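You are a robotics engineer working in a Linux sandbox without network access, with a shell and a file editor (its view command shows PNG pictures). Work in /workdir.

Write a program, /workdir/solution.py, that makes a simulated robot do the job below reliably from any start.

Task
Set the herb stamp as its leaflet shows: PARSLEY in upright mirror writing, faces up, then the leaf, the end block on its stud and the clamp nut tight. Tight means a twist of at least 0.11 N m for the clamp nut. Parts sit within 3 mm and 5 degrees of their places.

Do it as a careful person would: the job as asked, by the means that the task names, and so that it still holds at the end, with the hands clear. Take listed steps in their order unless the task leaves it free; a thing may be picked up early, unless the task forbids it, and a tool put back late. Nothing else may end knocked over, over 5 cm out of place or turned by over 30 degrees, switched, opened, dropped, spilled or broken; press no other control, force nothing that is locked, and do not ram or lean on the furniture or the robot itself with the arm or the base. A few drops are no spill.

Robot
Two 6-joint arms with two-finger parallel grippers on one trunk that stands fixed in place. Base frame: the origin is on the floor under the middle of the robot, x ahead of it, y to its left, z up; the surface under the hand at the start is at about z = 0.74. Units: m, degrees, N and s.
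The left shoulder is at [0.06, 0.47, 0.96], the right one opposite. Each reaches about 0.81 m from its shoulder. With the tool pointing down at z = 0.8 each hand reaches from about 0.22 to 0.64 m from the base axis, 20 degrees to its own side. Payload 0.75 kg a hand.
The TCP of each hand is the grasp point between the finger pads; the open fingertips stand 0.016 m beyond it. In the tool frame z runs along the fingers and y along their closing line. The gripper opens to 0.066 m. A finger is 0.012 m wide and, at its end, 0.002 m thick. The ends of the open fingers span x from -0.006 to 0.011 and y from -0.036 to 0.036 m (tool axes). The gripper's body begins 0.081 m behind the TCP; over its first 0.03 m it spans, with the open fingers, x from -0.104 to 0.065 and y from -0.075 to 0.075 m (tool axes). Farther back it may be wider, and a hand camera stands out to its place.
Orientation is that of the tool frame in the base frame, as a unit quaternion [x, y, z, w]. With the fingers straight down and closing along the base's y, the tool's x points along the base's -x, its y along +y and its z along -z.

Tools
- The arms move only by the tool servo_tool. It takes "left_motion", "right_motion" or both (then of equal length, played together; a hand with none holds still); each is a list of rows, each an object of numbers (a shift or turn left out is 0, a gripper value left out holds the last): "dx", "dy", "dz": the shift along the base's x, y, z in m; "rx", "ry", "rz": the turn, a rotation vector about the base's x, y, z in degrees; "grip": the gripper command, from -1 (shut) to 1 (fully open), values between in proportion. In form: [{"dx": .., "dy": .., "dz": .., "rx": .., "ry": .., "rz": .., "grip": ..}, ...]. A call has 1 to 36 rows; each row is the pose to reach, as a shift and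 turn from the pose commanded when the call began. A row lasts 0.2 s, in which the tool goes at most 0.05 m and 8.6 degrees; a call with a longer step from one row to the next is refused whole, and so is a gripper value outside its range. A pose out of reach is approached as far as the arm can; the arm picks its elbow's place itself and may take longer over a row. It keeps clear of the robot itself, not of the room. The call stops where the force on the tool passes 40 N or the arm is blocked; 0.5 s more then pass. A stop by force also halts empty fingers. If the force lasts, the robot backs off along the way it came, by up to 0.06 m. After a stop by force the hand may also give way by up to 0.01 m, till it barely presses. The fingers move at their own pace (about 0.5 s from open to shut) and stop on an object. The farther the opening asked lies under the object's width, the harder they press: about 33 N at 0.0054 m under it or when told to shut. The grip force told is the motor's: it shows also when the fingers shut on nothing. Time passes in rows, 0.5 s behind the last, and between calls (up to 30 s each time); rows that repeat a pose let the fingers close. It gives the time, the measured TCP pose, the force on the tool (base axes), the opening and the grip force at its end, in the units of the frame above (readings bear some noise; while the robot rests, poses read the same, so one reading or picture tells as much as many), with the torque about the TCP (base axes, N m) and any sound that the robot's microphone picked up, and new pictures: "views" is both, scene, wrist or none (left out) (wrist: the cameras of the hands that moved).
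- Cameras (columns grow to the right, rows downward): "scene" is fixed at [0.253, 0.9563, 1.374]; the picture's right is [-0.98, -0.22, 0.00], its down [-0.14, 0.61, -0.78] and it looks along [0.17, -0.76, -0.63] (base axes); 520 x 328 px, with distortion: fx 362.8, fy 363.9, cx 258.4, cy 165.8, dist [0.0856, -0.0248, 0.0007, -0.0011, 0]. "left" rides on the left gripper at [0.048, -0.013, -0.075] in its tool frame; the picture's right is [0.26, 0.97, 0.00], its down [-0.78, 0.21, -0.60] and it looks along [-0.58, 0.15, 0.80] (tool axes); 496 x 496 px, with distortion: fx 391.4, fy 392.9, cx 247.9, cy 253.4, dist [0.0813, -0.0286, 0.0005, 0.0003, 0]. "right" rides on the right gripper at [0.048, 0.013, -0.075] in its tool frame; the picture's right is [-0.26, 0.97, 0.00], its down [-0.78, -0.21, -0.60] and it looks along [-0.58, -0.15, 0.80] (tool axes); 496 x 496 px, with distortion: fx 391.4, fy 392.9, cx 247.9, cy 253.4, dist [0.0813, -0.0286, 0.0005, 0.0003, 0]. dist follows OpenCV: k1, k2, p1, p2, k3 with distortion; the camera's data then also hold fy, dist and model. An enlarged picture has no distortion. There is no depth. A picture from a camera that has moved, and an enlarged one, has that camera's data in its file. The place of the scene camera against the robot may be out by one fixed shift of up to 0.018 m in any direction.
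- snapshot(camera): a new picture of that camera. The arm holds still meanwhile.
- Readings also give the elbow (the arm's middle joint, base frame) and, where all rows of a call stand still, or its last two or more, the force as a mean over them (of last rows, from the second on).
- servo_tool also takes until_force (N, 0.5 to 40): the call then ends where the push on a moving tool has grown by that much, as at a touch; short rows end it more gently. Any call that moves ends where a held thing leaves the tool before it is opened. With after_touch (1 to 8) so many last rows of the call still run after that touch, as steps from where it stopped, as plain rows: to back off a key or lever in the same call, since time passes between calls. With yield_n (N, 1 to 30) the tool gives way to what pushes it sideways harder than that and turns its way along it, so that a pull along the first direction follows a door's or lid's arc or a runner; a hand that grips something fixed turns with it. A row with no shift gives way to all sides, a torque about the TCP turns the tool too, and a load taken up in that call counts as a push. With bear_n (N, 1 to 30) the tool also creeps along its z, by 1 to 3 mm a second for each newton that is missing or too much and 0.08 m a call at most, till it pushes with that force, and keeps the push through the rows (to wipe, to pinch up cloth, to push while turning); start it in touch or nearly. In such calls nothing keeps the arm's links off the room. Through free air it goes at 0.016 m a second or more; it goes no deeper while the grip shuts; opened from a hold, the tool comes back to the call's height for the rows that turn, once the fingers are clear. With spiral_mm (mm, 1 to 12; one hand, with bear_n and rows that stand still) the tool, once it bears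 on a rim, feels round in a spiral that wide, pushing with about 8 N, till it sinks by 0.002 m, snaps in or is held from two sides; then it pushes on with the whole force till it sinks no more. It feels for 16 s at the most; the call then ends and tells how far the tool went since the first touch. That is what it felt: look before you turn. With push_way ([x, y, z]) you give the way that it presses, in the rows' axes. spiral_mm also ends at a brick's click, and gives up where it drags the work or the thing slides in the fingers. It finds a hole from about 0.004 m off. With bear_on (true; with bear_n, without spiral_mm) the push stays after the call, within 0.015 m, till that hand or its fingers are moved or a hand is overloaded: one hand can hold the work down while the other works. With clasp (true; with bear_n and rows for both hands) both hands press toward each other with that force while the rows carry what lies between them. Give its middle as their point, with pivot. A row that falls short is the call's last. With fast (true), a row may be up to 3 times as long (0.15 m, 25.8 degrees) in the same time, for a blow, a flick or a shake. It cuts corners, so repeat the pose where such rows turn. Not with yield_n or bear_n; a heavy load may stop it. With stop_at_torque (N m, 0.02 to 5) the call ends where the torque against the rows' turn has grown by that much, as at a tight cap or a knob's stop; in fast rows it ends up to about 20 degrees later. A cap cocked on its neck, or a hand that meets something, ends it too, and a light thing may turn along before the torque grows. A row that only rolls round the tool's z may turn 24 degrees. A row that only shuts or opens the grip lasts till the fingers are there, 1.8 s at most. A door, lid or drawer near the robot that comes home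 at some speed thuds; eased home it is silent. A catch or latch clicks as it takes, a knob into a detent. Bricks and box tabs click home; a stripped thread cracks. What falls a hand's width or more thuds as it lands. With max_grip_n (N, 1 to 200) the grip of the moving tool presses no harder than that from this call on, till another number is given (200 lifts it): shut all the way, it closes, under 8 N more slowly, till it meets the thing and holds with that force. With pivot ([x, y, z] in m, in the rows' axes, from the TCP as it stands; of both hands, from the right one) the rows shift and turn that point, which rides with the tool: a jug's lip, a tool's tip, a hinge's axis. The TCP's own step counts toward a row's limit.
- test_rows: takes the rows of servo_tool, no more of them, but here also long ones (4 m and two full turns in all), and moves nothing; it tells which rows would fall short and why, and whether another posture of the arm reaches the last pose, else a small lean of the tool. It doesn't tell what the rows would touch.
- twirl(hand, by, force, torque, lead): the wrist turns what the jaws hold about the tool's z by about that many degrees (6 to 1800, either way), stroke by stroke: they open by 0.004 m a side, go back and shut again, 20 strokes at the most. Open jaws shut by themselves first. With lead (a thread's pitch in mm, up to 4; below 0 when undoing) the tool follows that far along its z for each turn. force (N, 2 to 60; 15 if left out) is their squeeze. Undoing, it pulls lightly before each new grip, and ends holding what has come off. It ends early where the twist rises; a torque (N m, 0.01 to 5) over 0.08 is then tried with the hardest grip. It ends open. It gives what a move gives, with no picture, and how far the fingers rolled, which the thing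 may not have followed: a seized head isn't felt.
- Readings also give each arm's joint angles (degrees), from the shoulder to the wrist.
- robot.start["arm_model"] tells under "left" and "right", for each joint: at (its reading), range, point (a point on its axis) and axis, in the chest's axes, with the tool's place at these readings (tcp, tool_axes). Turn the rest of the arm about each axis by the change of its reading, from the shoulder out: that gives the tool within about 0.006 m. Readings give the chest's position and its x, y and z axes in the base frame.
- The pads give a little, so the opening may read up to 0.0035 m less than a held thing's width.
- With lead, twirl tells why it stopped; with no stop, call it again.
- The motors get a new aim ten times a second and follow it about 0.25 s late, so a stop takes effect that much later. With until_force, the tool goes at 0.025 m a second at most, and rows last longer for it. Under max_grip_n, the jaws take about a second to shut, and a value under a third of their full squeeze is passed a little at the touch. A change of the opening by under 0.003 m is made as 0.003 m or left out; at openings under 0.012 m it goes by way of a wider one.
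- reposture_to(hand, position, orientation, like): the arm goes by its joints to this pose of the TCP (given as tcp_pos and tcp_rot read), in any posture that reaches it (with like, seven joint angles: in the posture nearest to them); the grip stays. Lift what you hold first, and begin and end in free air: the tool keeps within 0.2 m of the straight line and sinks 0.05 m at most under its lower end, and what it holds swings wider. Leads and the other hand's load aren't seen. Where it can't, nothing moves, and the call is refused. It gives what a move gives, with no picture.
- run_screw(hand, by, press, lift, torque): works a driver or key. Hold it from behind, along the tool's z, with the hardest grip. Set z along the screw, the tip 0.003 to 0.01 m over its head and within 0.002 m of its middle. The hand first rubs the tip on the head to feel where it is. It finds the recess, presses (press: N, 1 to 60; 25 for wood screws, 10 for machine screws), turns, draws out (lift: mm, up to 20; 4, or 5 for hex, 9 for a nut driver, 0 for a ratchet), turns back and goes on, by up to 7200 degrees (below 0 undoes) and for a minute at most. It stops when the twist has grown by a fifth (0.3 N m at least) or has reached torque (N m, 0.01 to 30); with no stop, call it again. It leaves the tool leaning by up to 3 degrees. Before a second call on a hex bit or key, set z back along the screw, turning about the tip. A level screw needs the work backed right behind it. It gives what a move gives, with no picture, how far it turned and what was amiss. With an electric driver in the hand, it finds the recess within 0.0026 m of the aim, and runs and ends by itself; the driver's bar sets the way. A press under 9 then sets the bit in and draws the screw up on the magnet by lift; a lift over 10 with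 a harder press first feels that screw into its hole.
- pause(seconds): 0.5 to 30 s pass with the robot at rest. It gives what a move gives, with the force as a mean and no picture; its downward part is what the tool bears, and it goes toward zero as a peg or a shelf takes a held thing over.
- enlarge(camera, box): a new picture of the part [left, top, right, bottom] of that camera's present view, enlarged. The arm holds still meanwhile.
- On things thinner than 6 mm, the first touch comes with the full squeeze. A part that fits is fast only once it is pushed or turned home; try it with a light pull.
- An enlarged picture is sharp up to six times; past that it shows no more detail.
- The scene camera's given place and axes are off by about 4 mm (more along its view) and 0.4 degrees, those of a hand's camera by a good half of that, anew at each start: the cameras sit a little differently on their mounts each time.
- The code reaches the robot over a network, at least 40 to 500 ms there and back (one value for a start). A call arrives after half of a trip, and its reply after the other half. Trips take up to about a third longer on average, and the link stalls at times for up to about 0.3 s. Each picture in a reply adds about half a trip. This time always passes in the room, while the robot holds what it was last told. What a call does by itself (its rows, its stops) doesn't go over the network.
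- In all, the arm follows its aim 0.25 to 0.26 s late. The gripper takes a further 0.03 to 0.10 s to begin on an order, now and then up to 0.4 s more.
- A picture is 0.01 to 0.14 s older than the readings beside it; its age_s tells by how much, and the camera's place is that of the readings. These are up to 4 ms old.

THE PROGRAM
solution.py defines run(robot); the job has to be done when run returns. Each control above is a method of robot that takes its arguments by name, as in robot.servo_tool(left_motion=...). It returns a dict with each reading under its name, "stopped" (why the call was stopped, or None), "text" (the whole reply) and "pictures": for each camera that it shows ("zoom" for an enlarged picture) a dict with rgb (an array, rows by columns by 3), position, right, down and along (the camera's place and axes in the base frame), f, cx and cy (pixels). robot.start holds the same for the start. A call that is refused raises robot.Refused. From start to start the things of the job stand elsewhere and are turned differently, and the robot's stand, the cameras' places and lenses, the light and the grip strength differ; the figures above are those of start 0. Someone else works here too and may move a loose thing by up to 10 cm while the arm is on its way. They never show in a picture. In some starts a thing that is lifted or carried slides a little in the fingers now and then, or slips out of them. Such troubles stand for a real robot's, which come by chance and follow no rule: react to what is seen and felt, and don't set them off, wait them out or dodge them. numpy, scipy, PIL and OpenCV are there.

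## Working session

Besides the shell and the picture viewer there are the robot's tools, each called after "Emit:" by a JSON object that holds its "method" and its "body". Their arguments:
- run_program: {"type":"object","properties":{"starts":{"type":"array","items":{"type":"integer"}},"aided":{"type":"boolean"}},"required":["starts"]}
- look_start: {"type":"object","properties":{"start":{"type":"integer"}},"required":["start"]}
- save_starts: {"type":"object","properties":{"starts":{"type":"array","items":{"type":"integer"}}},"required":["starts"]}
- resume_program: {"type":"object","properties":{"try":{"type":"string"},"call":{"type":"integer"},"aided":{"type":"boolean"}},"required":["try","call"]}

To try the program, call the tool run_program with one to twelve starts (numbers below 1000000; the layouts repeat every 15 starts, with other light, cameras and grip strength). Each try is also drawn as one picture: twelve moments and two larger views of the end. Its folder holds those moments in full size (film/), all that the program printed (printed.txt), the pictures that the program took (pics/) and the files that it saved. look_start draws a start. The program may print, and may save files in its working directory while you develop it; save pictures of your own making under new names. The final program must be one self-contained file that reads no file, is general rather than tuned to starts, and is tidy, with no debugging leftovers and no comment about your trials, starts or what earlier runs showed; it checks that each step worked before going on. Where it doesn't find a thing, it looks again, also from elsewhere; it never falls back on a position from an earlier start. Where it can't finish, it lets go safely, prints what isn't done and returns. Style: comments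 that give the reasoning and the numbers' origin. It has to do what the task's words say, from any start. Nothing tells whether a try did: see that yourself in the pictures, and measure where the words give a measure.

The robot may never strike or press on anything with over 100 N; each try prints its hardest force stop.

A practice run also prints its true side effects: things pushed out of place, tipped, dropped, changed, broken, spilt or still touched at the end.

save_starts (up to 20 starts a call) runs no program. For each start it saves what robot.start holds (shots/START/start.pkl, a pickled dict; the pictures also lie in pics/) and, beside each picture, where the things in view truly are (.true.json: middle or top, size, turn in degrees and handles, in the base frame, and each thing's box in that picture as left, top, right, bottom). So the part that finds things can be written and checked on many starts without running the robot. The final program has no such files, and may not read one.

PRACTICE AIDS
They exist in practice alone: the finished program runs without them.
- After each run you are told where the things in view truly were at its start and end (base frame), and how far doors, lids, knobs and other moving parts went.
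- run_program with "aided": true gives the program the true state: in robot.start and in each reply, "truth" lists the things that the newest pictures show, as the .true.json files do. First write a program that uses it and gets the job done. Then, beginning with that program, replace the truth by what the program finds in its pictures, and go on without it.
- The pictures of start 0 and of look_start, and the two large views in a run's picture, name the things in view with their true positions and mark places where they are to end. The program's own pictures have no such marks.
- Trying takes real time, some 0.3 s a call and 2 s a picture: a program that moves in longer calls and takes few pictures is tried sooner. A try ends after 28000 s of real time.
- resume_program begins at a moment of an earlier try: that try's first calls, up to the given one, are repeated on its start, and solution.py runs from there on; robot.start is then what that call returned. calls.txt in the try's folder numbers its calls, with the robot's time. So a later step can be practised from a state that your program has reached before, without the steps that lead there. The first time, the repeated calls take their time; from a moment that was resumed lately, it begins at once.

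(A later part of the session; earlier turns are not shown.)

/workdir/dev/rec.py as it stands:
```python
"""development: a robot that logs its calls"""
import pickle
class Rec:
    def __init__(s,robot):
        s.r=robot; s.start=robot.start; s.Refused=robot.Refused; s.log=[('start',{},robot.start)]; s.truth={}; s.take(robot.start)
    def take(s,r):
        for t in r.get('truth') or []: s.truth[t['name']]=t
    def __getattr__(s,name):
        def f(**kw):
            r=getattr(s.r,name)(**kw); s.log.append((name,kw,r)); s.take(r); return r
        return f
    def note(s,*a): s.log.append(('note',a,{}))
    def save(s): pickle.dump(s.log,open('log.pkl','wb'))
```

```bash
cd /workdir && ls && wc -l src/* dev/* solution.py
```

```text
dev
pics
runs
shots
solution.py
src
start0
tmp
     78 src/10_geometry.py
     96 src/20_view.py
    151 src/30_fit.py
    138 src/40_shapes.py
    178 src/50_arm.py
     92 src/60_hand.py
      0 dev/__pycache__
     23 dev/cal1.py
     80 dev/cal2.py
     49 dev/err1.py
     24 dev/err2.py
     48 dev/ex.py
     39 dev/ex2.py
     16 dev/fing.py
     47 dev/glyph_extract.py
     35 dev/glyph_poly.py
     24 dev/kin.py
     69 dev/lib.py
     21 dev/mont.py
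     15 dev/plot.py
     13 dev/rec.py
     21 dev/sw1.py
     11 dev/t1.py
     31 dev/t2.py
      9 dev/t3.py
     31 dev/t4.py
     11 dev/t5.py
     15 dev/t6.py
     27 solution.py
   1392 totalwc: dev/__pycache__: Is a directory
```

```bash
cd /workdir && cat src/10_geometry.py src/20_view.py src/30_fit.py src/40_shapes.py
```

```text
import itertools

import cv2
import numpy as np
from scipy.spatial.transform import Rotation

# ---------------------------------------------------------------------------------------------
# Geometry. Lengths are in millimetres and angles in degrees; poses are 4 x 4 matrices.
# ---------------------------------------------------------------------------------------------

EX, EY, EZ = np.eye(3)
TABLE = 740.0


def unit(v):
    return v / np.maximum(np.linalg.norm(v, axis=-1, keepdims=True), 1e-12)


def turn(rotvec):
    return Rotation.from_rotvec(rotvec, degrees=True).as_matrix()


def rotvec_of(R):
    return Rotation.from_matrix(R).as_rotvec(degrees=True)


def frame(R=None, p=(0, 0, 0)):
    T = np.eye(4)
    if R is not None:
        T[:3, :3] = R
    T[:3, 3] = p
    return T


def shift(x=0.0, y=0.0, z=0.0):
    return frame(None, (x, y, z))


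def inverse(T):
    return frame(T[:3, :3].T, -T[:3, :3].T @ T[:3, 3])


def apply(T, points):
    return np.asarray(points, float) @ T[:3, :3].T + T[:3, 3]


def wrap(angle):
    return (angle + 180.0) % 360.0 - 180.0


def heading(v):
    return np.degrees(np.arctan2(v[1], v[0]))


def angle_between(a, b):
    return np.degrees(np.arccos(np.clip(unit(a) @ unit(b), -1, 1)))


def swing(a, b):
    """The least rotation that takes direction a to direction b, as a rotation vector."""
    return unit(np.cross(a, b)) * angle_between(a, b)


def flat_distance(a, b):
    return float(np.hypot(a[0] - b[0], a[1] - b[1]))


def corners(low, high):
    return np.array(list(itertools.product(*zip(low, high))), float)


def behind_box(points, eye, low, high):
    """Which points the box hides from the eye (all in the box's own axes)."""
    way = eye - points
    way = np.where(np.abs(way) < 1e-9, 1e-9, way)
    a, b = (np.asarray(low) - points) / way, (np.asarray(high) - points) / way
    enter, leave = np.minimum(a, b).max(1), np.maximum(a, b).min(1)
    return leave > np.maximum(enter, 0)


# ---------------------------------------------------------------------------------------------
# Pictures
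# ---------------------------------------------------------------------------------------------

def blur(image, sigma):
    return cv2.GaussianBlur(image, (0, 0), sigma)


def disc(radius):
    return cv2.getStructuringElement(cv2.MORPH_ELLIPSE, (2 * int(radius) + 1,) * 2)


def ramp(x, zero, one):
    return np.clip((x - zero) / (one - zero), 0, 1).astype(np.float32)


def sample(image, uv):
    """The image's values at the places uv, of any shape (..., 2); zero outside it."""
    flat = np.asarray(uv, np.float32).reshape(-1, 2)
    count = len(flat)
    grid = np.resize(flat, (count // 1024 + 1, 1024, 2))
    values = cv2.remap(image, grid, None, cv2.INTER_LINEAR).reshape(-1, *image.shape[2:])
    return values[:count].reshape(np.shape(uv)[:-1] + image.shape[2:])


def blobs(mask):
    """Each connected patch of the mask, as an array of its pixels (column, row)."""
    count, labels, stats, _ = cv2.connectedComponentsWithStats(mask.astype(np.uint8))
    for k in range(1, count):
        x, y, w, h = stats[k, :4]
        yield np.argwhere(labels[y:y + h, x:x + w] == k)[:, ::-1] + (x, y)


class View:
    """A white-balanced pinhole picture, its camera's pose, and where it shows the room."""

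    def __init__(self, rgb, f, centre, pose, clear):
        self.rgb, self.f, self.centre, self.pose, self.clear = rgb, f, np.array(centre), pose, clear
        self.eye = pose[:3, 3]
        self.maps = {}

    def project(self, points):
        local = (np.asarray(points) - self.eye) @ self.pose[:3, :3]
        return self.f * local[..., :2] / np.maximum(local[..., 2:], 1.0) + self.centre

    def ray(self, uv):
        uv = (np.asarray(uv, float) - self.centre) / self.f
        return unit(np.concatenate([uv, np.ones_like(uv[..., :1])], -1) @ self.pose[:3, :3].T)

    def on_level(self, uv, z):
        """Where the rays through uv meet the height z."""
        way = self.ray(uv)
        return self.eye + way * (z - self.eye[2]) / np.minimum(way[..., 2:], -0.05)

    def scale_at(self, point):
        """Pixels per millimetre."""
        return self.f / np.linalg.norm(point - self.eye)

    def shows(self, points):
        return sample(self.clear, self.project(points)) > 0.99

    def patch(self, point, radius, scale):
        """The view turned toward the point and cut to that radius, at so many pixels per mm."""
        axes = turn(swing(self.pose[:3, 2], point - self.eye)) @ self.pose[:3, :3]
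        half = int(radius * scale)
        patch = View(None, scale * np.linalg.norm(point - self.eye), (half, half),
                     frame(axes, self.eye), None)
        lens = [np.array([[v.f, 0, v.centre[0]], [0, v.f, v.centre[1]], [0, 0, 1]])
                for v in (self, patch)]
        warp = lens[0] @ self.pose[:3, :3].T @ axes @ np.linalg.inv(lens[1])
        shrink = self.scale_at(point) / scale
        source = blur(self.rgb, 0.4 * shrink) if shrink > 1.5 else self.rgb
        size, flags = (2 * half + 1,) * 2, cv2.INTER_LINEAR | cv2.WARP_INVERSE_MAP
        patch.rgb = cv2.warpPerspective(source, warp, size, flags=flags,
                                        borderMode=cv2.BORDER_REPLICATE)
        patch.clear = cv2.warpPerspective(self.clear, warp, size, flags=flags)
        return patch

    def map(self, stuff):
        """How much each pixel looks like "red", "wood", "brass" or "dark", from 0 to 1."""
        if not self.maps:
            r, g, b = np.log(blur(self.rgb, 0.7) + 10).transpose(2, 0, 1)
            self.maps = {"r-g": r - g, "g-b": g - b, "light": (r + g + b) / 3}
        if stuff not in self.maps:
            self.maps[stuff] = STUFFS[stuff](self.maps["r-g"], self.maps["g-b"], self.maps["light"])
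        return self.maps[stuff]


STUFFS = {
    "red": lambda rg, gb, light: ramp(rg - 0.7 * np.maximum(gb, 0), 0.15, 0.5),
    "wood": lambda rg, gb, light: ramp(rg + gb, 0.12, 0.5),
    "brass": lambda rg, gb, light: ramp(gb, 0.25, 0.9),
    "dark": lambda rg, gb, light: -light * 1.5,
}


# ---------------------------------------------------------------------------------------------
# Fitting a shape's edges to a picture
# ---------------------------------------------------------------------------------------------

# An edge is the RIM of a thing against what lies behind it, a CREASE between two of its faces,
# the outline of a red GLYPH, or the lip of a dark HOLE.
RIM, CREASE, GLYPH, HOLE = range(4)
# Brightness and two colour differences; the latter count more, as shadows leave them alone.
CHANNELS = np.array([[0.33, 0.8, 0.0], [0.34, -0.8, 0.8], [0.33, 0.0, -0.8]], np.float32)


def edge_points(at, along, outward, kind):
    """Edges are held as rows of: place (3), direction (3), the way out of the thing (3), kind."""
    at = np.atleast_2d(at)
    columns = [np.broadcast_to(v, at.shape) for v in (at, along, outward)]
    return np.hstack(columns + [np.full((len(at), 1), kind)])


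def line_edge(a, b, outward, kind, step):
    a, b = np.asarray(a, float), np.asarray(b, float)
    count = max(1, int(round(np.linalg.norm(b - a) / step)))
    share = (np.arange(count)[:, None] + 0.5) / count
    return edge_points(a + (b - a) * share, unit(b - a), outward, kind)


def box_edges(low, high, eye, step, rounding=0.0, trim=1.0):
    """The edges of a box with rounded edges that the eye sees; trim spares the corners."""
    low, high = np.asarray(low, float), np.asarray(high, float)
    middle, half, axes, found = (low + high) / 2, (high - low) / 2, np.eye(3), []
    for k, si, sj in itertools.product(range(3), (-1, 1), (-1, 1)):
        i, j = (k + 1) % 3, (k + 2) % 3
        ni, nj = si * axes[i], sj * axes[j]
        core = middle + ni * (half[i] - rounding) + nj * (half[j] - rounding)
        facing = int((eye - core) @ ni > rounding) + int((eye - core) @ nj > rounding)
        if facing == 0:
            continue
        outward = unit(ni + nj)
        if facing == 1:
            graze = unit(np.cross(axes[k], eye - core))
            outward = graze * np.sign(graze @ outward)
        core, reach = core + rounding * outward, axes[k] * (half[k] - trim)
        found.append(line_edge(core - reach, core + reach, outward, (RIM, CREASE)[facing - 1], step))
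    return np.vstack(found)


def circle_edge(centre, radius, kind, step):
    angle = np.linspace(0, 2 * np.pi, max(12, int(2 * np.pi * radius / step)), endpoint=False)
    outward = np.stack([np.cos(angle), np.sin(angle), 0 * angle], 1)
    return edge_points(centre + radius * outward, np.cross(EZ, outward), outward, kind)


def cylinder_edges(x, radius, foot, top, eye, step):
    """The seen edges of an upright cylinder about (x, 0), looked at from above."""
    toward = (eye - (x, 0, 0)) * (1, 1, 0)
    lid, base = (circle_edge(np.array([x, 0, z]), radius, RIM, step) for z in (top, foot))
    near = lid[:, 6:9] @ toward > radius
    lid[near, 9] = CREASE
    found = [lid, base[near]]
    if np.linalg.norm(toward) > 1.5 * radius:
        aside = np.degrees(np.arccos(radius / np.linalg.norm(toward)))
        for sign in (-1, 1):
            outward = turn(EZ * sign * aside) @ unit(toward)
            side = radius * outward + (x, 0, 0)
            found.append(line_edge(side + EZ * foot, side + EZ * top, outward, RIM, step))
    return np.vstack(found)


def edges_in_picture(view, pose, edges):
    """Places in the room, places in the picture, and outward unit normals in the picture."""
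    points = apply(pose, edges[:, :3])
    uv = view.project(points)
    along = view.project(points + 0.1 * edges[:, 3:6] @ pose[:3, :3].T) - uv
    outward = view.project(points + 0.1 * edges[:, 6:9] @ pose[:3, :3].T) - uv
    normal = unit(along[:, ::-1] * (1, -1))
    normal *= np.where((normal * outward).sum(1) < 0, -1, 1)[:, None]
    return points, uv, normal


def seen_edges(view, shape, pose, step, screens=()):
    """The shape's edge points that neither the fingers nor the screens (shape, pose) hide."""
    edges = shape.edges(apply(inverse(pose), view.eye), step)
    points = apply(pose, edges[:, :3])
    seen = view.shows(points)
    for other, other_pose in screens:
        back = inverse(other_pose)
        seen &= ~behind_box(apply(back, points), apply(back, view.eye),
                            other.low - 0.4, other.high + 0.4)
    return edges[seen], float(seen.mean())


def find_steps(view, uv, normal, kind, reach):
    """Along each normal, the offset in pixels to the likeliest colour step, and its clearness."""
    offsets = np.arange(-np.ceil(reach) - 1.5, np.ceil(reach) + 1.51, 0.5)
    spots = uv[:, None] + offsets[:, None] * normal[:, None]
    beside = normal[:, None, ::-1] * (1, -1)
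    profile = sum(sample(view.rgb, spots + k * beside) for k in (-1.5, 0, 1.5)) / 3
    change = (profile[:, 4:] - profile[:, :-4]) / (profile.mean((1, 2))[:, None, None] + 20)
    offsets = offsets[2:-2]
    strength = np.linalg.norm(change @ CHANNELS, axis=2)
    strength[kind == GLYPH] = np.maximum(change[kind == GLYPH, :, 1], 0)
    strength[kind == HOLE] = np.maximum(change[kind == HOLE].mean(2), 0)
    strength *= sample(view.clear, spots[:, 2:-2]) > 0.5
    left, mid, right = strength[:, :-2], strength[:, 1:-1], strength[:, 2:]
    merit = (mid >= left) * (mid > right) * mid / (mid + 0.25)
    best = np.argmax(merit * np.exp(-0.7 * (offsets[1:-1] / reach) ** 2), axis=1)
    left, mid, right, merit = (v[np.arange(len(uv)), best] for v in (left, mid, right, merit))
    nudge = 0.25 * (left - right) / np.minimum(left - 2 * mid + right, -1e-6)
    return offsets[1:-1][best] + np.clip(nudge, -0.3, 0.3), ramp(mid, 0.02, 0.15) * (merit > 0)


class Fit:
    """A shape's pose in one picture. support is the share of its seen edges that were found."""

    def __init__(self, shape, pose, support=0.0, seen=0.0, by_kind=(0, 0, 0, 0)):
        self.shape, self.pose, self.support, self.seen = shape, pose, support, seen
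        self.by_kind = by_kind


def fit_shape(view, shape, pose, slack, prior=None, reach=5.0, screens=()):
    """Moves the pose till the shape's edges lie on the picture's.

    slack is how far the pose may stray from the prior, as standard deviations along and about
    the base axes (6 numbers), or as a whole covariance matrix."""
    prior = pose if prior is None else prior
    slack = np.asarray(slack, float)
    stiffness = np.linalg.inv(slack if slack.ndim == 2 else np.diag(slack ** 2))
    step = max(shape.step, 3.0 / view.scale_at(pose[:3, 3]))
    for reach in (reach, reach, 0.6 * reach + 0.8, 0.3 * reach + 1.4, 2.0, 2.0):
        edges, seen = seen_edges(view, shape, pose, step, screens)
        if len(edges) < 12:
            return Fit(shape, pose)
        points, uv, normal = edges_in_picture(view, pose, edges)
        offset, clearness = find_steps(view, uv, normal, edges[:, 9], reach)
        # How each point's offset changes as the shape shifts and turns about its own origin.
        push = np.stack([((view.project(points + 0.1 * e) - uv) * normal).sum(1) * 10
                         for e in (EX, EY, EZ)], 1)
        slope = np.hstack([push, np.radians(np.cross(points - pose[:3, 3], push))])
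        stray = np.r_[pose[:3, 3] - prior[:3, 3], rotvec_of(pose[:3, :3] @ prior[:3, :3].T)]
        # Neighbouring points share their errors, so each counts as if it were a pixel uncertain.
        trust = clearness * np.where(edges[:, 9] == CREASE, shape.crease_trust, 1.0)
        move = np.zeros(6)
        for width in (reach, 0.6 * reach, 0.4 * reach):
            weight = trust / (1 + ((offset - slope @ move) / width) ** 2) ** 2
            move = np.linalg.solve(slope.T @ (slope * weight[:, None]) + stiffness,
                                   slope.T @ (weight * offset) - stiffness @ stray)
        pose = frame(turn(move[3:]) @ pose[:3, :3], pose[:3, 3] + move[:3])
    hit = clearness * np.exp(-0.5 * ((offset - slope @ move) / 0.9) ** 2)
    by_kind = [hit[edges[:, 9] == k].sum() / max((edges[:, 9] == k).sum(), 1) for k in range(4)]
    return Fit(shape, pose, float(hit.mean()), seen, by_kind)


# ---------------------------------------------------------------------------------------------
# The shapes, measured in enlarged pictures. Each has its origin in the middle of its underside
# and the axes that it has in the finished stamp: x from the stud toward the P, y the letters' up.
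# ---------------------------------------------------------------------------------------------

# Outlines of the raised faces as seen from above, in tenths of a millimetre; "|" begins a hole.
# T, F, V and B belong on the letter board and are here so that they aren't taken for others.
GLYPHS = {
    "P": "-51,71 -62,58 -68,39 -67,15 -59,-3 -46,-15 -24,-25 33,-25 33,-83 68,-83 68,83 -16,83 "
         "-39,78 | -31,40 -24,50 -9,55 33,55 33,3 -9,2 -16,4 -26,11 -31,18 -33,31",
    "A": "-18,84 -72,-84 -41,-84 -28,-40 28,-40 41,-84 72,-84 18,84 | 0,52 20,-14 -20,-14",
    "R": "71,83 -23,83 -45,75 -57,64 -62,53 -65,42 -65,29 -62,15 -56,4 -46,-7 -31,-13 -72,-83 "
         "-35,-83 1,-20 38,-20 38,-83 71,-83 | -29,44 -19,53 -9,55 38,55 38,8 -14,9 -22,12 -30,23",
    "S": "-41,78 -57,64 -63,55 -65,41 -33,37 -29,47 -23,53 -8,58 7,58 18,55 26,49 29,42 28,34 "
         "25,28 16,22 -40,8 -54,1 -63,-9 -70,-23 -69,-45 -65,-58 -54,-70 -41,-77 -20,-83 17,-83 "
         "31,-80 49,-72 58,-65 65,-55 70,-39 37,-33 32,-45 25,-52 12,-57 -11,-57 -20,-56 -30,-51 "
         "-35,-45 -37,-37 -35,-28 -23,-17 31,-5 45,2 55,11 61,23 63,44 58,60 49,70 38,77 20,83 "
         "-15,84",
    "L": "62,83 26,83 26,-55 -62,-55 -62,-83 62,-83",
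    "E": "-62,83 -62,55 32,55 32,14 -55,14 -55,-13 32,-13 32,-56 -68,-56 -68,-83 68,-83 68,83",
    "Y": "-72,83 -17,-14 -17,-83 17,-83 17,-14 72,83 37,83 0,13 -37,83",
    "leaf": "0,98 -22,82 -39,62 -51,37 -55,10 -51,-14 -43,-34 -29,-54 -8,-72 -8,-96 8,-96 8,-72 "
            "29,-54 43,-34 51,-14 55,10 51,37 39,62 22,82",
    "T": "-71,83 -71,55 -18,55 -18,-83 18,-83 18,55 71,55 71,83",
    "F": "-61,83 -61,55 26,55 26,5 -59,5 -59,-22 26,-22 26,-83 61,-83 61,83",
    "V": "-72,83 -16,-83 16,-83 72,83 38,83 0,-46 -38,83",
    "B": "71,83 -21,82 -41,77 -56,66 -62,50 -62,28 -52,12 -36,5 -54,-2 -67,-14 -72,-27 -71,-49 "
         "-66,-61 -58,-69 -46,-77 -19,-83 71,-83 | -36,-25 -27,-14 -12,-10 37,-11 37,-56 -18,-56 "
         "-30,-50 -36,-42 | -27,45 -18,53 -8,56 37,56 37,17 -13,17 -21,21 -27,29",
}


class Block:
    """A wooden block with a raised red face. With no name it is the bare block."""
    stuff, step, crease_trust = "wood", 1.0, 0.3
    body, relief, rounding = 27.25, 2.5, 0.6
    low, high = np.array([-8.5, -11.0, 0.0]), np.array([8.5, 11.0, 29.75])

    def __init__(self, name=None):
        self.name = name
        self.face = np.zeros((240, 240), np.float32)
        if name is None:
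            return
        rings = [np.array([p.split(",") for p in ring.split()], int)
                 for ring in GLYPHS[name].split("|")]
        cv2.fillPoly(self.face, [ring + 120 for ring in rings], 1.0)
        self.sides = []
        for number, ring in enumerate(rings):
            sign = np.sign(cv2.contourArea(ring.astype(np.float32), True)) * (-1 if number else 1)
            ring = np.c_[ring / 10, np.zeros(len(ring))]
            self.sides += [(a, b, sign * np.cross(unit(b - a), EZ))
                           for a, b in zip(ring, np.roll(ring, -1, 0))]
        self.outlines = {}

    def raised(self, xy):
        return sample(self.face, xy * 10 + 120)

    def behind_face(self, points, eye):
        way = (eye - points) / np.maximum(eye[2] - points[:, 2:], 1.0)
        rise = self.body + self.relief * np.linspace(0.2, 1, 5)[:, None, None] - points[:, 2:]
        return (self.raised((points + way * rise)[..., :2]) > 0.5).any(0)

    def edges(self, eye, step):
        box = box_edges(self.low, (*self.high[:2], self.body), eye, step, self.rounding, 1.5)
        if self.name is None or eye[2] < self.body + self.relief:
            return box
        key = round(step, 1)
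        if key not in self.outlines:
            self.outlines[key] = np.vstack([line_edge(*side, GLYPH, key) for side in self.sides])
        # Red meets wood at the top of a flank that faces away, and at the foot of one that shows.
        outline = self.outlines[key].copy()
        shows = ((eye - outline[:, :3]) * outline[:, 6:9]).sum(1) > 0
        outline[:, 2] = np.where(shows, self.body, self.body + self.relief)
        way = (eye - outline[:, :3]) / (eye[2] - outline[:, 2:3])
        beyond = outline[:, :3] + 0.5 * outline[:, 6:9] + way * (self.body - outline[:, 2:3])
        outline = outline[~self.behind_face(beyond, eye)]
        return np.vstack([box[~self.behind_face(box[:, :3], eye)], outline])


class EndBlock:
    name, stuff, step, crease_trust = "end block", "dark", 1.5, 0.5
    rounding, hole_x, hole = 0.8, -12.0, 4.8
    low, high = np.array([-26.0, -11.0, 0.0]), np.array([26.0, 11.0, 16.0])

    def edges(self, eye, step):
        found = [box_edges(self.low, self.high, eye, step, self.rounding, 1.5)]
        for z, seen in ((0, eye[2] < -20), (self.high[2], eye[2] > self.high[2] + 20)):
            if seen:
                found.append(circle_edge(np.array([self.hole_x, 0, z]), self.hole, HOLE, step / 2))
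        return np.vstack(found)


class Nut:
    stuff, step, crease_trust = "brass", 1.2, 0.5

    def __init__(self, name, radius, height, hole):
        self.name, self.radius, self.height, self.hole = name, radius, height, hole
        self.low, self.high = np.array([-radius, -radius, 0]), np.array([radius, radius, height])

    def edges(self, eye, step):
        return np.vstack([cylinder_edges(0, self.radius, 0, self.height, eye, step),
                          circle_edge(EZ * self.height, self.hole, CREASE, step)])


class Holder:
    name, stuff, step, crease_trust = "holder", "brass", 2.0, 0.7
    half_length, half_width, rim, floor = 103.0, 19.0, 14.0, 8.0
    channel_x0, channel_x1, channel_half = -95.0, 95.0, 11.5
    stud_x, stud_radius, stud_top = -83.0, 4.0, 35.0
    low, high = np.array([-103.0, -19.0, 0.0]), np.array([103.0, 19.0, 14.0])

    def edges(self, eye, step):
        size = np.array([self.half_length, self.half_width, self.rim])
        outer = box_edges(size * (-1, -1, 0), size, eye, step, trim=4.0)
        found = [outer[np.abs(outer[:, 5]) < 0.5]]
        ring = np.array([[self.channel_x0, -self.channel_half, 0], [self.channel_x1, -self.channel_half, 0],
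                         [self.channel_x1, self.channel_half, 0], [self.channel_x0, self.channel_half, 0]])
        for a, b in zip(ring, np.roll(ring, -1, 0)):
            inward = np.cross(EZ, unit(b - a))
            # Only a wall that faces the eye makes edges: rim and floor have the same sheen.
            if (eye - a) @ inward > 0.04 * np.linalg.norm(eye - (a + b) / 2):
                found += [line_edge(a + EZ * z, b + EZ * z, inward, CREASE, step)
                          for z in (self.rim, self.floor)]
        found = np.vstack(found)
        reach = np.array([self.stud_radius, self.stud_radius, 0])
        foot = np.array([self.stud_x, 0, self.floor])
        found = found[~behind_box(found[:, :3], eye, foot - reach, foot + reach + EZ * (self.stud_top - self.floor))]
        stud = cylinder_edges(self.stud_x, self.stud_radius, self.floor, self.stud_top, eye, step / 2)
        stud[:, 9] = CREASE
        return np.vstack([found, stud[stud[:, 2] > self.floor + 1]])


BLOCKS = {name: Block(name) for name in GLYPHS}
BARE_BLOCK, END_BLOCK, HOLDER = Block(), EndBlock(), Holder()
# The clay extruder's thumb nuts look alike but are larger.
NUT, THUMB_NUT = Nut("clamp nut", 13.0, 12.0, 5.2), Nut("thumb nut", 14.0, 15.0, 5.2)
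```

```bash
cd /workdir && cat src/50_arm.py src/60_hand.py
```

```text
# ---------------------------------------------------------------------------------------------
# The arms
# ---------------------------------------------------------------------------------------------

DOWN = np.diag([-1.0, 1.0, -1.0])
# Link lengths and joint ranges from robot.start["arm_model"]. The joints are: base, shoulder,
# elbow, forearm roll, wrist pitch and tool roll, the three rolls signed alike for both arms.
ELBOW, FOREARM, HAND = np.array([59.55, 0.0, 300.0]), 300.0, 199.8
UPPER_ARM = np.linalg.norm(ELBOW)
STRAIGHT = turn(EY * 90)
JOINT_LOW = np.array([-172, -100, 22, -100, 10, -170])
JOINT_HIGH = np.array([172, 68, 170, 100, 122, 170])
FULL_OPENING = 66.0


def tool(position, yaw, lean=(0, 0, 0)):
    """Fingers down with the camera looking toward yaw, then leant by that rotation vector."""
    return frame(turn(lean) @ turn(EZ * yaw) @ DOWN, position)


def yaw_of(T):
    upright = turn(swing(T[:3, 2], -EZ)) @ T[:3, :3]
    return heading(-upright[:, 0])


class Arm:
    """One arm. It moves by its joints, as each has its own dead band to be made up for."""

    def __init__(self, robot, side):
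        self.robot, self.side = robot, side
        model = robot.start["arm_model"][side]
        self.shoulder = 1000 * (np.array(robot.start["chest position"]) + model["point"][1])
        self.signs = np.array([model["axis"][0][2], 1, 1, model["axis"][0][2], 1, model["axis"][0][2]])
        # A joint comes to rest short of its command by sag + friction when it has gone up, and
        # by sag - friction when it has gone down. Both are learnt from move to move.
        self.lags = np.array([[0, 0.33], [-0.5, 0.68], [-0.3, 0.45], [0, 0.12], [-0.3, 0.12], [0, 0.3]])
        self.doubt = np.tile(np.diag([0.3 ** 2, 0.08 ** 2]), (6, 1, 1))
        # What has to be added to the joints' readings to give their true angles.
        self.offsets = np.zeros(6)
        self.read(robot.start)
        self.forget_command()

    def forward(self, q):
        R = turn(EZ * q[0]) @ turn(EY * q[1])
        p = self.shoulder + R @ ELBOW
        R = R @ turn(EY * (q[2] - 90))
        p = p + R[:, 0] * FOREARM
        R = R @ Rotation.from_euler("XYX", q[3:], degrees=True).as_matrix()
        return frame(R @ STRAIGHT, p + R[:, 0] * HAND)

    def backward(self, T):
        """The joint angles for that pose, or None beyond the arm's length."""
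        wrist = T[:3, 3] - HAND * T[:3, 2] - self.shoulder
        out, far = np.hypot(*wrist[:2]), np.linalg.norm(wrist)
        if not 50 < far < UPPER_ARM + FOREARM:
            return None
        rise = np.arctan2(wrist[2], out) + np.arccos(
            (UPPER_ARM ** 2 + far ** 2 - FOREARM ** 2) / (2 * UPPER_ARM * far))
        shoulder = np.degrees(np.arctan2(ELBOW[2], ELBOW[0]) - rise)
        pitch = heading((out - UPPER_ARM * np.cos(rise), UPPER_ARM * np.sin(rise) - wrist[2]))
        hand = (turn(EZ * heading(wrist)) @ turn(EY * pitch)).T @ T[:3, :3] @ STRAIGHT.T
        return np.r_[heading(wrist), shoulder, pitch + 90 - shoulder,
                     Rotation.from_matrix(hand).as_euler("XYX", degrees=True)]

    def spare(self, T):
        """How many degrees the tightest joint has left at that pose; below 0 out of reach."""
        q = self.backward(T)
        if q is None:
            return -99.0
        return float(np.minimum(q - self.offsets - JOINT_LOW, JOINT_HIGH - q + self.offsets).min())

    def bearing(self, point):
        return heading(point[:2] - self.shoulder[:2])

    def read(self, reply):
        """The angles read to 0.1 degree only; the TCP's place, read to 0.1 mm, refines them."""
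        q = np.delete(reply[self.side + "_joint angles"], 2) * self.signs
        here = self.forward(q)[:3, 3]
        slope = np.stack([self.forward(q + 0.01 * e)[:3, 3] - here for e in np.eye(6)], 1) * 100
        miss = 1000 * np.array(reply[self.side + "_tcp_pos"]) - here
        self.joints = q + slope.T @ np.linalg.solve(slope @ slope.T + 9 * np.eye(3), miss)
        self.pose = self.forward(self.joints + self.offsets)
        self.opening = 1000 * reply[self.side + "_gripper_width"]
        self.squeeze = reply[self.side + "_grasp_force"]
        self.force = np.array(reply[self.side + "_wrist_force"])
        self.reply = reply

    def forget_command(self):
        """The robot has set its command itself, so reckon it anew from where the arm rests."""
        self.command = self.forward(self.joints + self.lags[:, 0])
        self.aim = self.pose
        self.doubt[:, 0, 0] += 0.4 ** 2

    def route(self, start, end, pace):
        """Poses about pace apart. They swing round the shoulder, so they stay within reach."""
        ends = []
        for T in (start, end):
            out = T[:3, 3] - self.shoulder
            back = turn(-EZ * heading(out))
            roll = self.backward(T)[5]
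            ends.append(np.r_[heading(out), np.hypot(*out[:2]), T[2, 3],
                              wrap(yaw_of(T) - heading(out) + roll) - roll,
                              back @ swing(-EZ, T[:3, 2])])
        change = ends[1] - ends[0]
        length = np.linalg.norm([np.radians(change[0]) * max(e[1] for e in ends), *change[1:3]])
        angle = abs(change[0] + change[3]) + np.linalg.norm(change[4:]) + 0.5 * abs(change[0])
        count = int(max(length / pace, angle / min(7.0, pace), 1) + 0.999)
        # The last step is split, as the soft arm overshoots when it is stopped abruptly.
        for k in [*range(1, count), *([count - 0.4, count - 0.1] if length > 12 else []), count]:
            bearing, out, z, yaw, *lean = ends[0] + change * k / count
            about = turn(EZ * bearing)
            place = self.shoulder * (1, 1, 0) + about @ (out, 0, z)
            yield tool(place, bearing + yaw, about @ lean)

    def move(self, *targets, pace=30.0, opening=None, touching=False, **options):
        """Goes through the targets. While touching, it goes on from its last aim, which may lie
        inside what it touches, and learns nothing from where it ends."""
        start, before = (self.aim if touching else self.pose), self.joints
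        last, way, commands = self.backward(start), np.zeros(6), []
        for target in targets:
            for T in self.route(start, target, pace):
                q = self.backward(T)
                way = np.where(np.abs(q - last) > 0.04, np.sign(q - last), way)
                last = np.where(np.abs(q - last) > 0.04, q, last)
                resting = q - self.offsets + self.lags[:, 0]
                commands.append(resting + way * self.lags[:, 1])
            start = target
        pushed = commands[-1]
        # Taking the push off again stops the joints from creeping on.
        commands += [pushed] * 2 + [pushed if touching else resting]
        self.aim = start
        stopped = self.send([self.forward(c) for c in commands], opening, **options)
        if not touching and not stopped:
            self.learn(pushed - self.joints, self.joints - before, way)
        return stopped

    def learn(self, lag, went, way):
        """One Kalman step for each joint that was driven to the edge of its dead band."""
        self.doubt[:, 0, 0] += np.minimum(0.015 * np.abs(went).max(), 0.25) ** 2 + 0.01 ** 2
        self.doubt[:, 1, 1] += 0.01 ** 2
        for j in np.flatnonzero(way):
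            row = np.array([1.0, way[j]])
            gain = self.doubt[j] @ row / (row @ self.doubt[j] @ row + 0.12 ** 2)
            self.lags[j] += gain * np.clip(lag[j] - row @ self.lags[j], -1, 1)
            self.doubt[j] -= np.outer(gain, row @ self.doubt[j])
        self.lags[:, 1] = np.clip(self.lags[:, 1], 0.03, 1.2)

    def send(self, poses, opening=None, views="none", **options):
        """Commands the poses, a row each, and returns why the robot stopped, if it did."""
        steps, last = [], self.command
        for T in poses:
            # A row may go 50 mm and 8.6 degrees at most.
            spin = rotvec_of(T[:3, :3] @ last[:3, :3].T)
            count = int(max(np.linalg.norm(T[:3, 3] - last[:3, 3]) / 48, np.linalg.norm(spin) / 8.3)) + 1
            steps += [frame(turn(spin * k / count) @ last[:3, :3],
                            last[:3, 3] + (T[:3, 3] - last[:3, 3]) * k / count)
                      for k in range(1, count + 1)]
            last = T
        while steps:
            # Twenty rows keep a call's whole turn below 180 degrees.
            part, steps = steps[:20], steps[20:]
            rows = [dict(zip(("dx", "dy", "dz", "rx", "ry", "rz"), map(float, np.r_[
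                (T[:3, 3] - self.command[:3, 3]) / 1000, rotvec_of(T[:3, :3] @ self.command[:3, :3].T)])))
                for T in part]
            if opening is not None:
                rows[0]["grip"] = 2 * opening / FULL_OPENING - 1
            self.read(self.robot.servo_tool(**{self.side + "_motion": rows},
                                            views="none" if steps else views, **options))
            self.command = part[-1]
            if self.reply["stopped"]:
                self.forget_command()
                return self.reply["stopped"]
        return None

    def grip(self, opening, **options):
        self.send([self.command] * 3, opening, **options)


# ---------------------------------------------------------------------------------------------
# The hand and its camera
# ---------------------------------------------------------------------------------------------

# A finger's outline in the tool's axes, measured in the hand's pictures, y from its inner face:
# the corners of its tip, and the directions of the two edges that run back from there.
TIP_NEAR, TIP_FAR = np.array([9.1, 0.1, 16.5]), np.array([-0.7, 0.0, 16.2])
TIP_OUTER = TIP_NEAR + (0, 1.6, 0)
BACK_NEAR, BACK_FAR = np.array([0.21, 0.40, -1.0]), np.array([-0.35, 0.10, -1.0])


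def on_both_fingers(points, opening):
    return [(np.asarray(points, float) + (0, opening / 2, 0)) * (1, side, 1) for side in (1, -1)]


class OpenFingers:
    step, crease_trust = 1.0, 1.0

    def edges(self, eye, step):
        one = np.vstack([line_edge(TIP_NEAR - EX, TIP_FAR + EX, -EY, RIM, 0.7),
                         line_edge(TIP_OUTER + 3 * BACK_NEAR, TIP_OUTER + 18 * BACK_NEAR, EX, RIM, 1),
                         line_edge(TIP_FAR + 2 * BACK_FAR, TIP_FAR + 30 * BACK_FAR, -EY, RIM, 2)])
        one[:, 1] += FULL_OPENING / 2
        return np.vstack([one, one * (1, -1, 1, 1, -1, 1, 1, -1, 1, 1)])


class Hand(Arm):
    """An arm with its camera."""

    def __init__(self, robot, side):
        super().__init__(robot, side)
        camera = robot.start["pictures"][side]
        axes = np.array([camera["right"], camera["down"], camera["along"]]).T
        self.mount = inverse(self.pose) @ frame(Rotation.from_matrix(axes).as_matrix(),
                                                1000 * np.array(camera["position"]))
        self.f, self.centre, self.size = camera["f"], (camera["cx"], camera["cy"]), camera["rgb"].shape[1::-1]
        lens = [np.array([[self.f, 0, camera["cx"]], [0, fy, camera["cy"]], [0, 0, 1]])
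                for fy in (camera.get("fy", self.f), self.f)]
        self.straighten = cv2.initUndistortRectifyMap(
            lens[0], np.array(camera.get("dist", np.zeros(5))), None, lens[1], self.size, cv2.CV_32FC1)
        self.inside = cv2.erode(cv2.remap(np.ones(self.size[::-1], np.float32), *self.straighten,
                                          cv2.INTER_NEAREST), disc(2), borderValue=0)
        self.gains = np.ones(3, np.float32)
        self.held = None

    def clear_of_fingers(self, opening, margin=2):
        """Which pixels show the room."""
        hidden, lens = np.zeros(self.size[::-1], np.uint8), View(None, self.f, self.centre, self.mount, None)
        outline = [TIP_NEAR, TIP_FAR, TIP_OUTER, TIP_OUTER + 75 * BACK_NEAR, TIP_FAR + 75 * BACK_FAR,
                   TIP_FAR + 75 * BACK_FAR + (20, 25, 0)]
        for finger in on_both_fingers(outline, opening):
            cv2.fillConvexPoly(hidden, cv2.convexHull(np.round(lens.project(finger)).astype(np.int32)), 1)
        return self.inside * (1 - cv2.dilate(hidden, disc(margin)))

    def shoot(self):
        """A picture without distortion, with the joints' readings and the opening at the time."""
        self.send([self.command], views="wrist")
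        rgb = self.reply["pictures"][self.side]["rgb"].astype(np.float32)
        return np.clip(cv2.remap(rgb, *self.straighten, cv2.INTER_CUBIC), 0, 255), self.joints, self.opening

    def develop(self, shot):
        rgb, joints, opening = shot
        view = View(rgb * self.gains, self.f, self.centre,
                    self.forward(joints + self.offsets) @ self.mount, self.clear_of_fingers(opening))
        view.hand, view.joints = self, joints
        return view

    def look(self):
        return self.develop(self.shoot())

    def calibrate_camera(self, shots):
        """Takes the white balance from the grey table and the camera's seat from the open fingers.

        In the mean of several pictures the room blurs away and the fingers stay sharp."""
        mean = np.mean([shot[0] for shot in shots], axis=0)
        table = np.median(mean[:self.size[1] // 2][self.clear_of_fingers(FULL_OPENING, 20)[:self.size[1] // 2] > 0], axis=0)
        self.gains = (table.mean() / table).astype(np.float32)
        view, fingers = View(mean, self.f, self.centre, self.mount, self.inside), OpenFingers()
        light = blur(np.log(mean.mean(2) + 10), 2.0)

        def contrast(pose):
            _, uv, normal = edges_in_picture(view, pose, edges)
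            return np.tanh(2 * (sample(light, uv + 3 * normal) - sample(light, uv - 3 * normal))).sum()

        # The seat differs by a few millimetres from the one that is told.
        edges, span = fingers.edges(None, None), np.arange(-9, 9.1, 1.0)
        tries = (frame(None, self.mount[:3, :3] @ d) for d in itertools.product(span, span, span[::3]))
        fit = fit_shape(view, fingers, max(tries, key=contrast), (5, 5, 5, 0.2, 0.2, 0.2), reach=6.0)
        self.mount = inverse(fit.pose) @ self.mount
        return fit.support > 0.5
```

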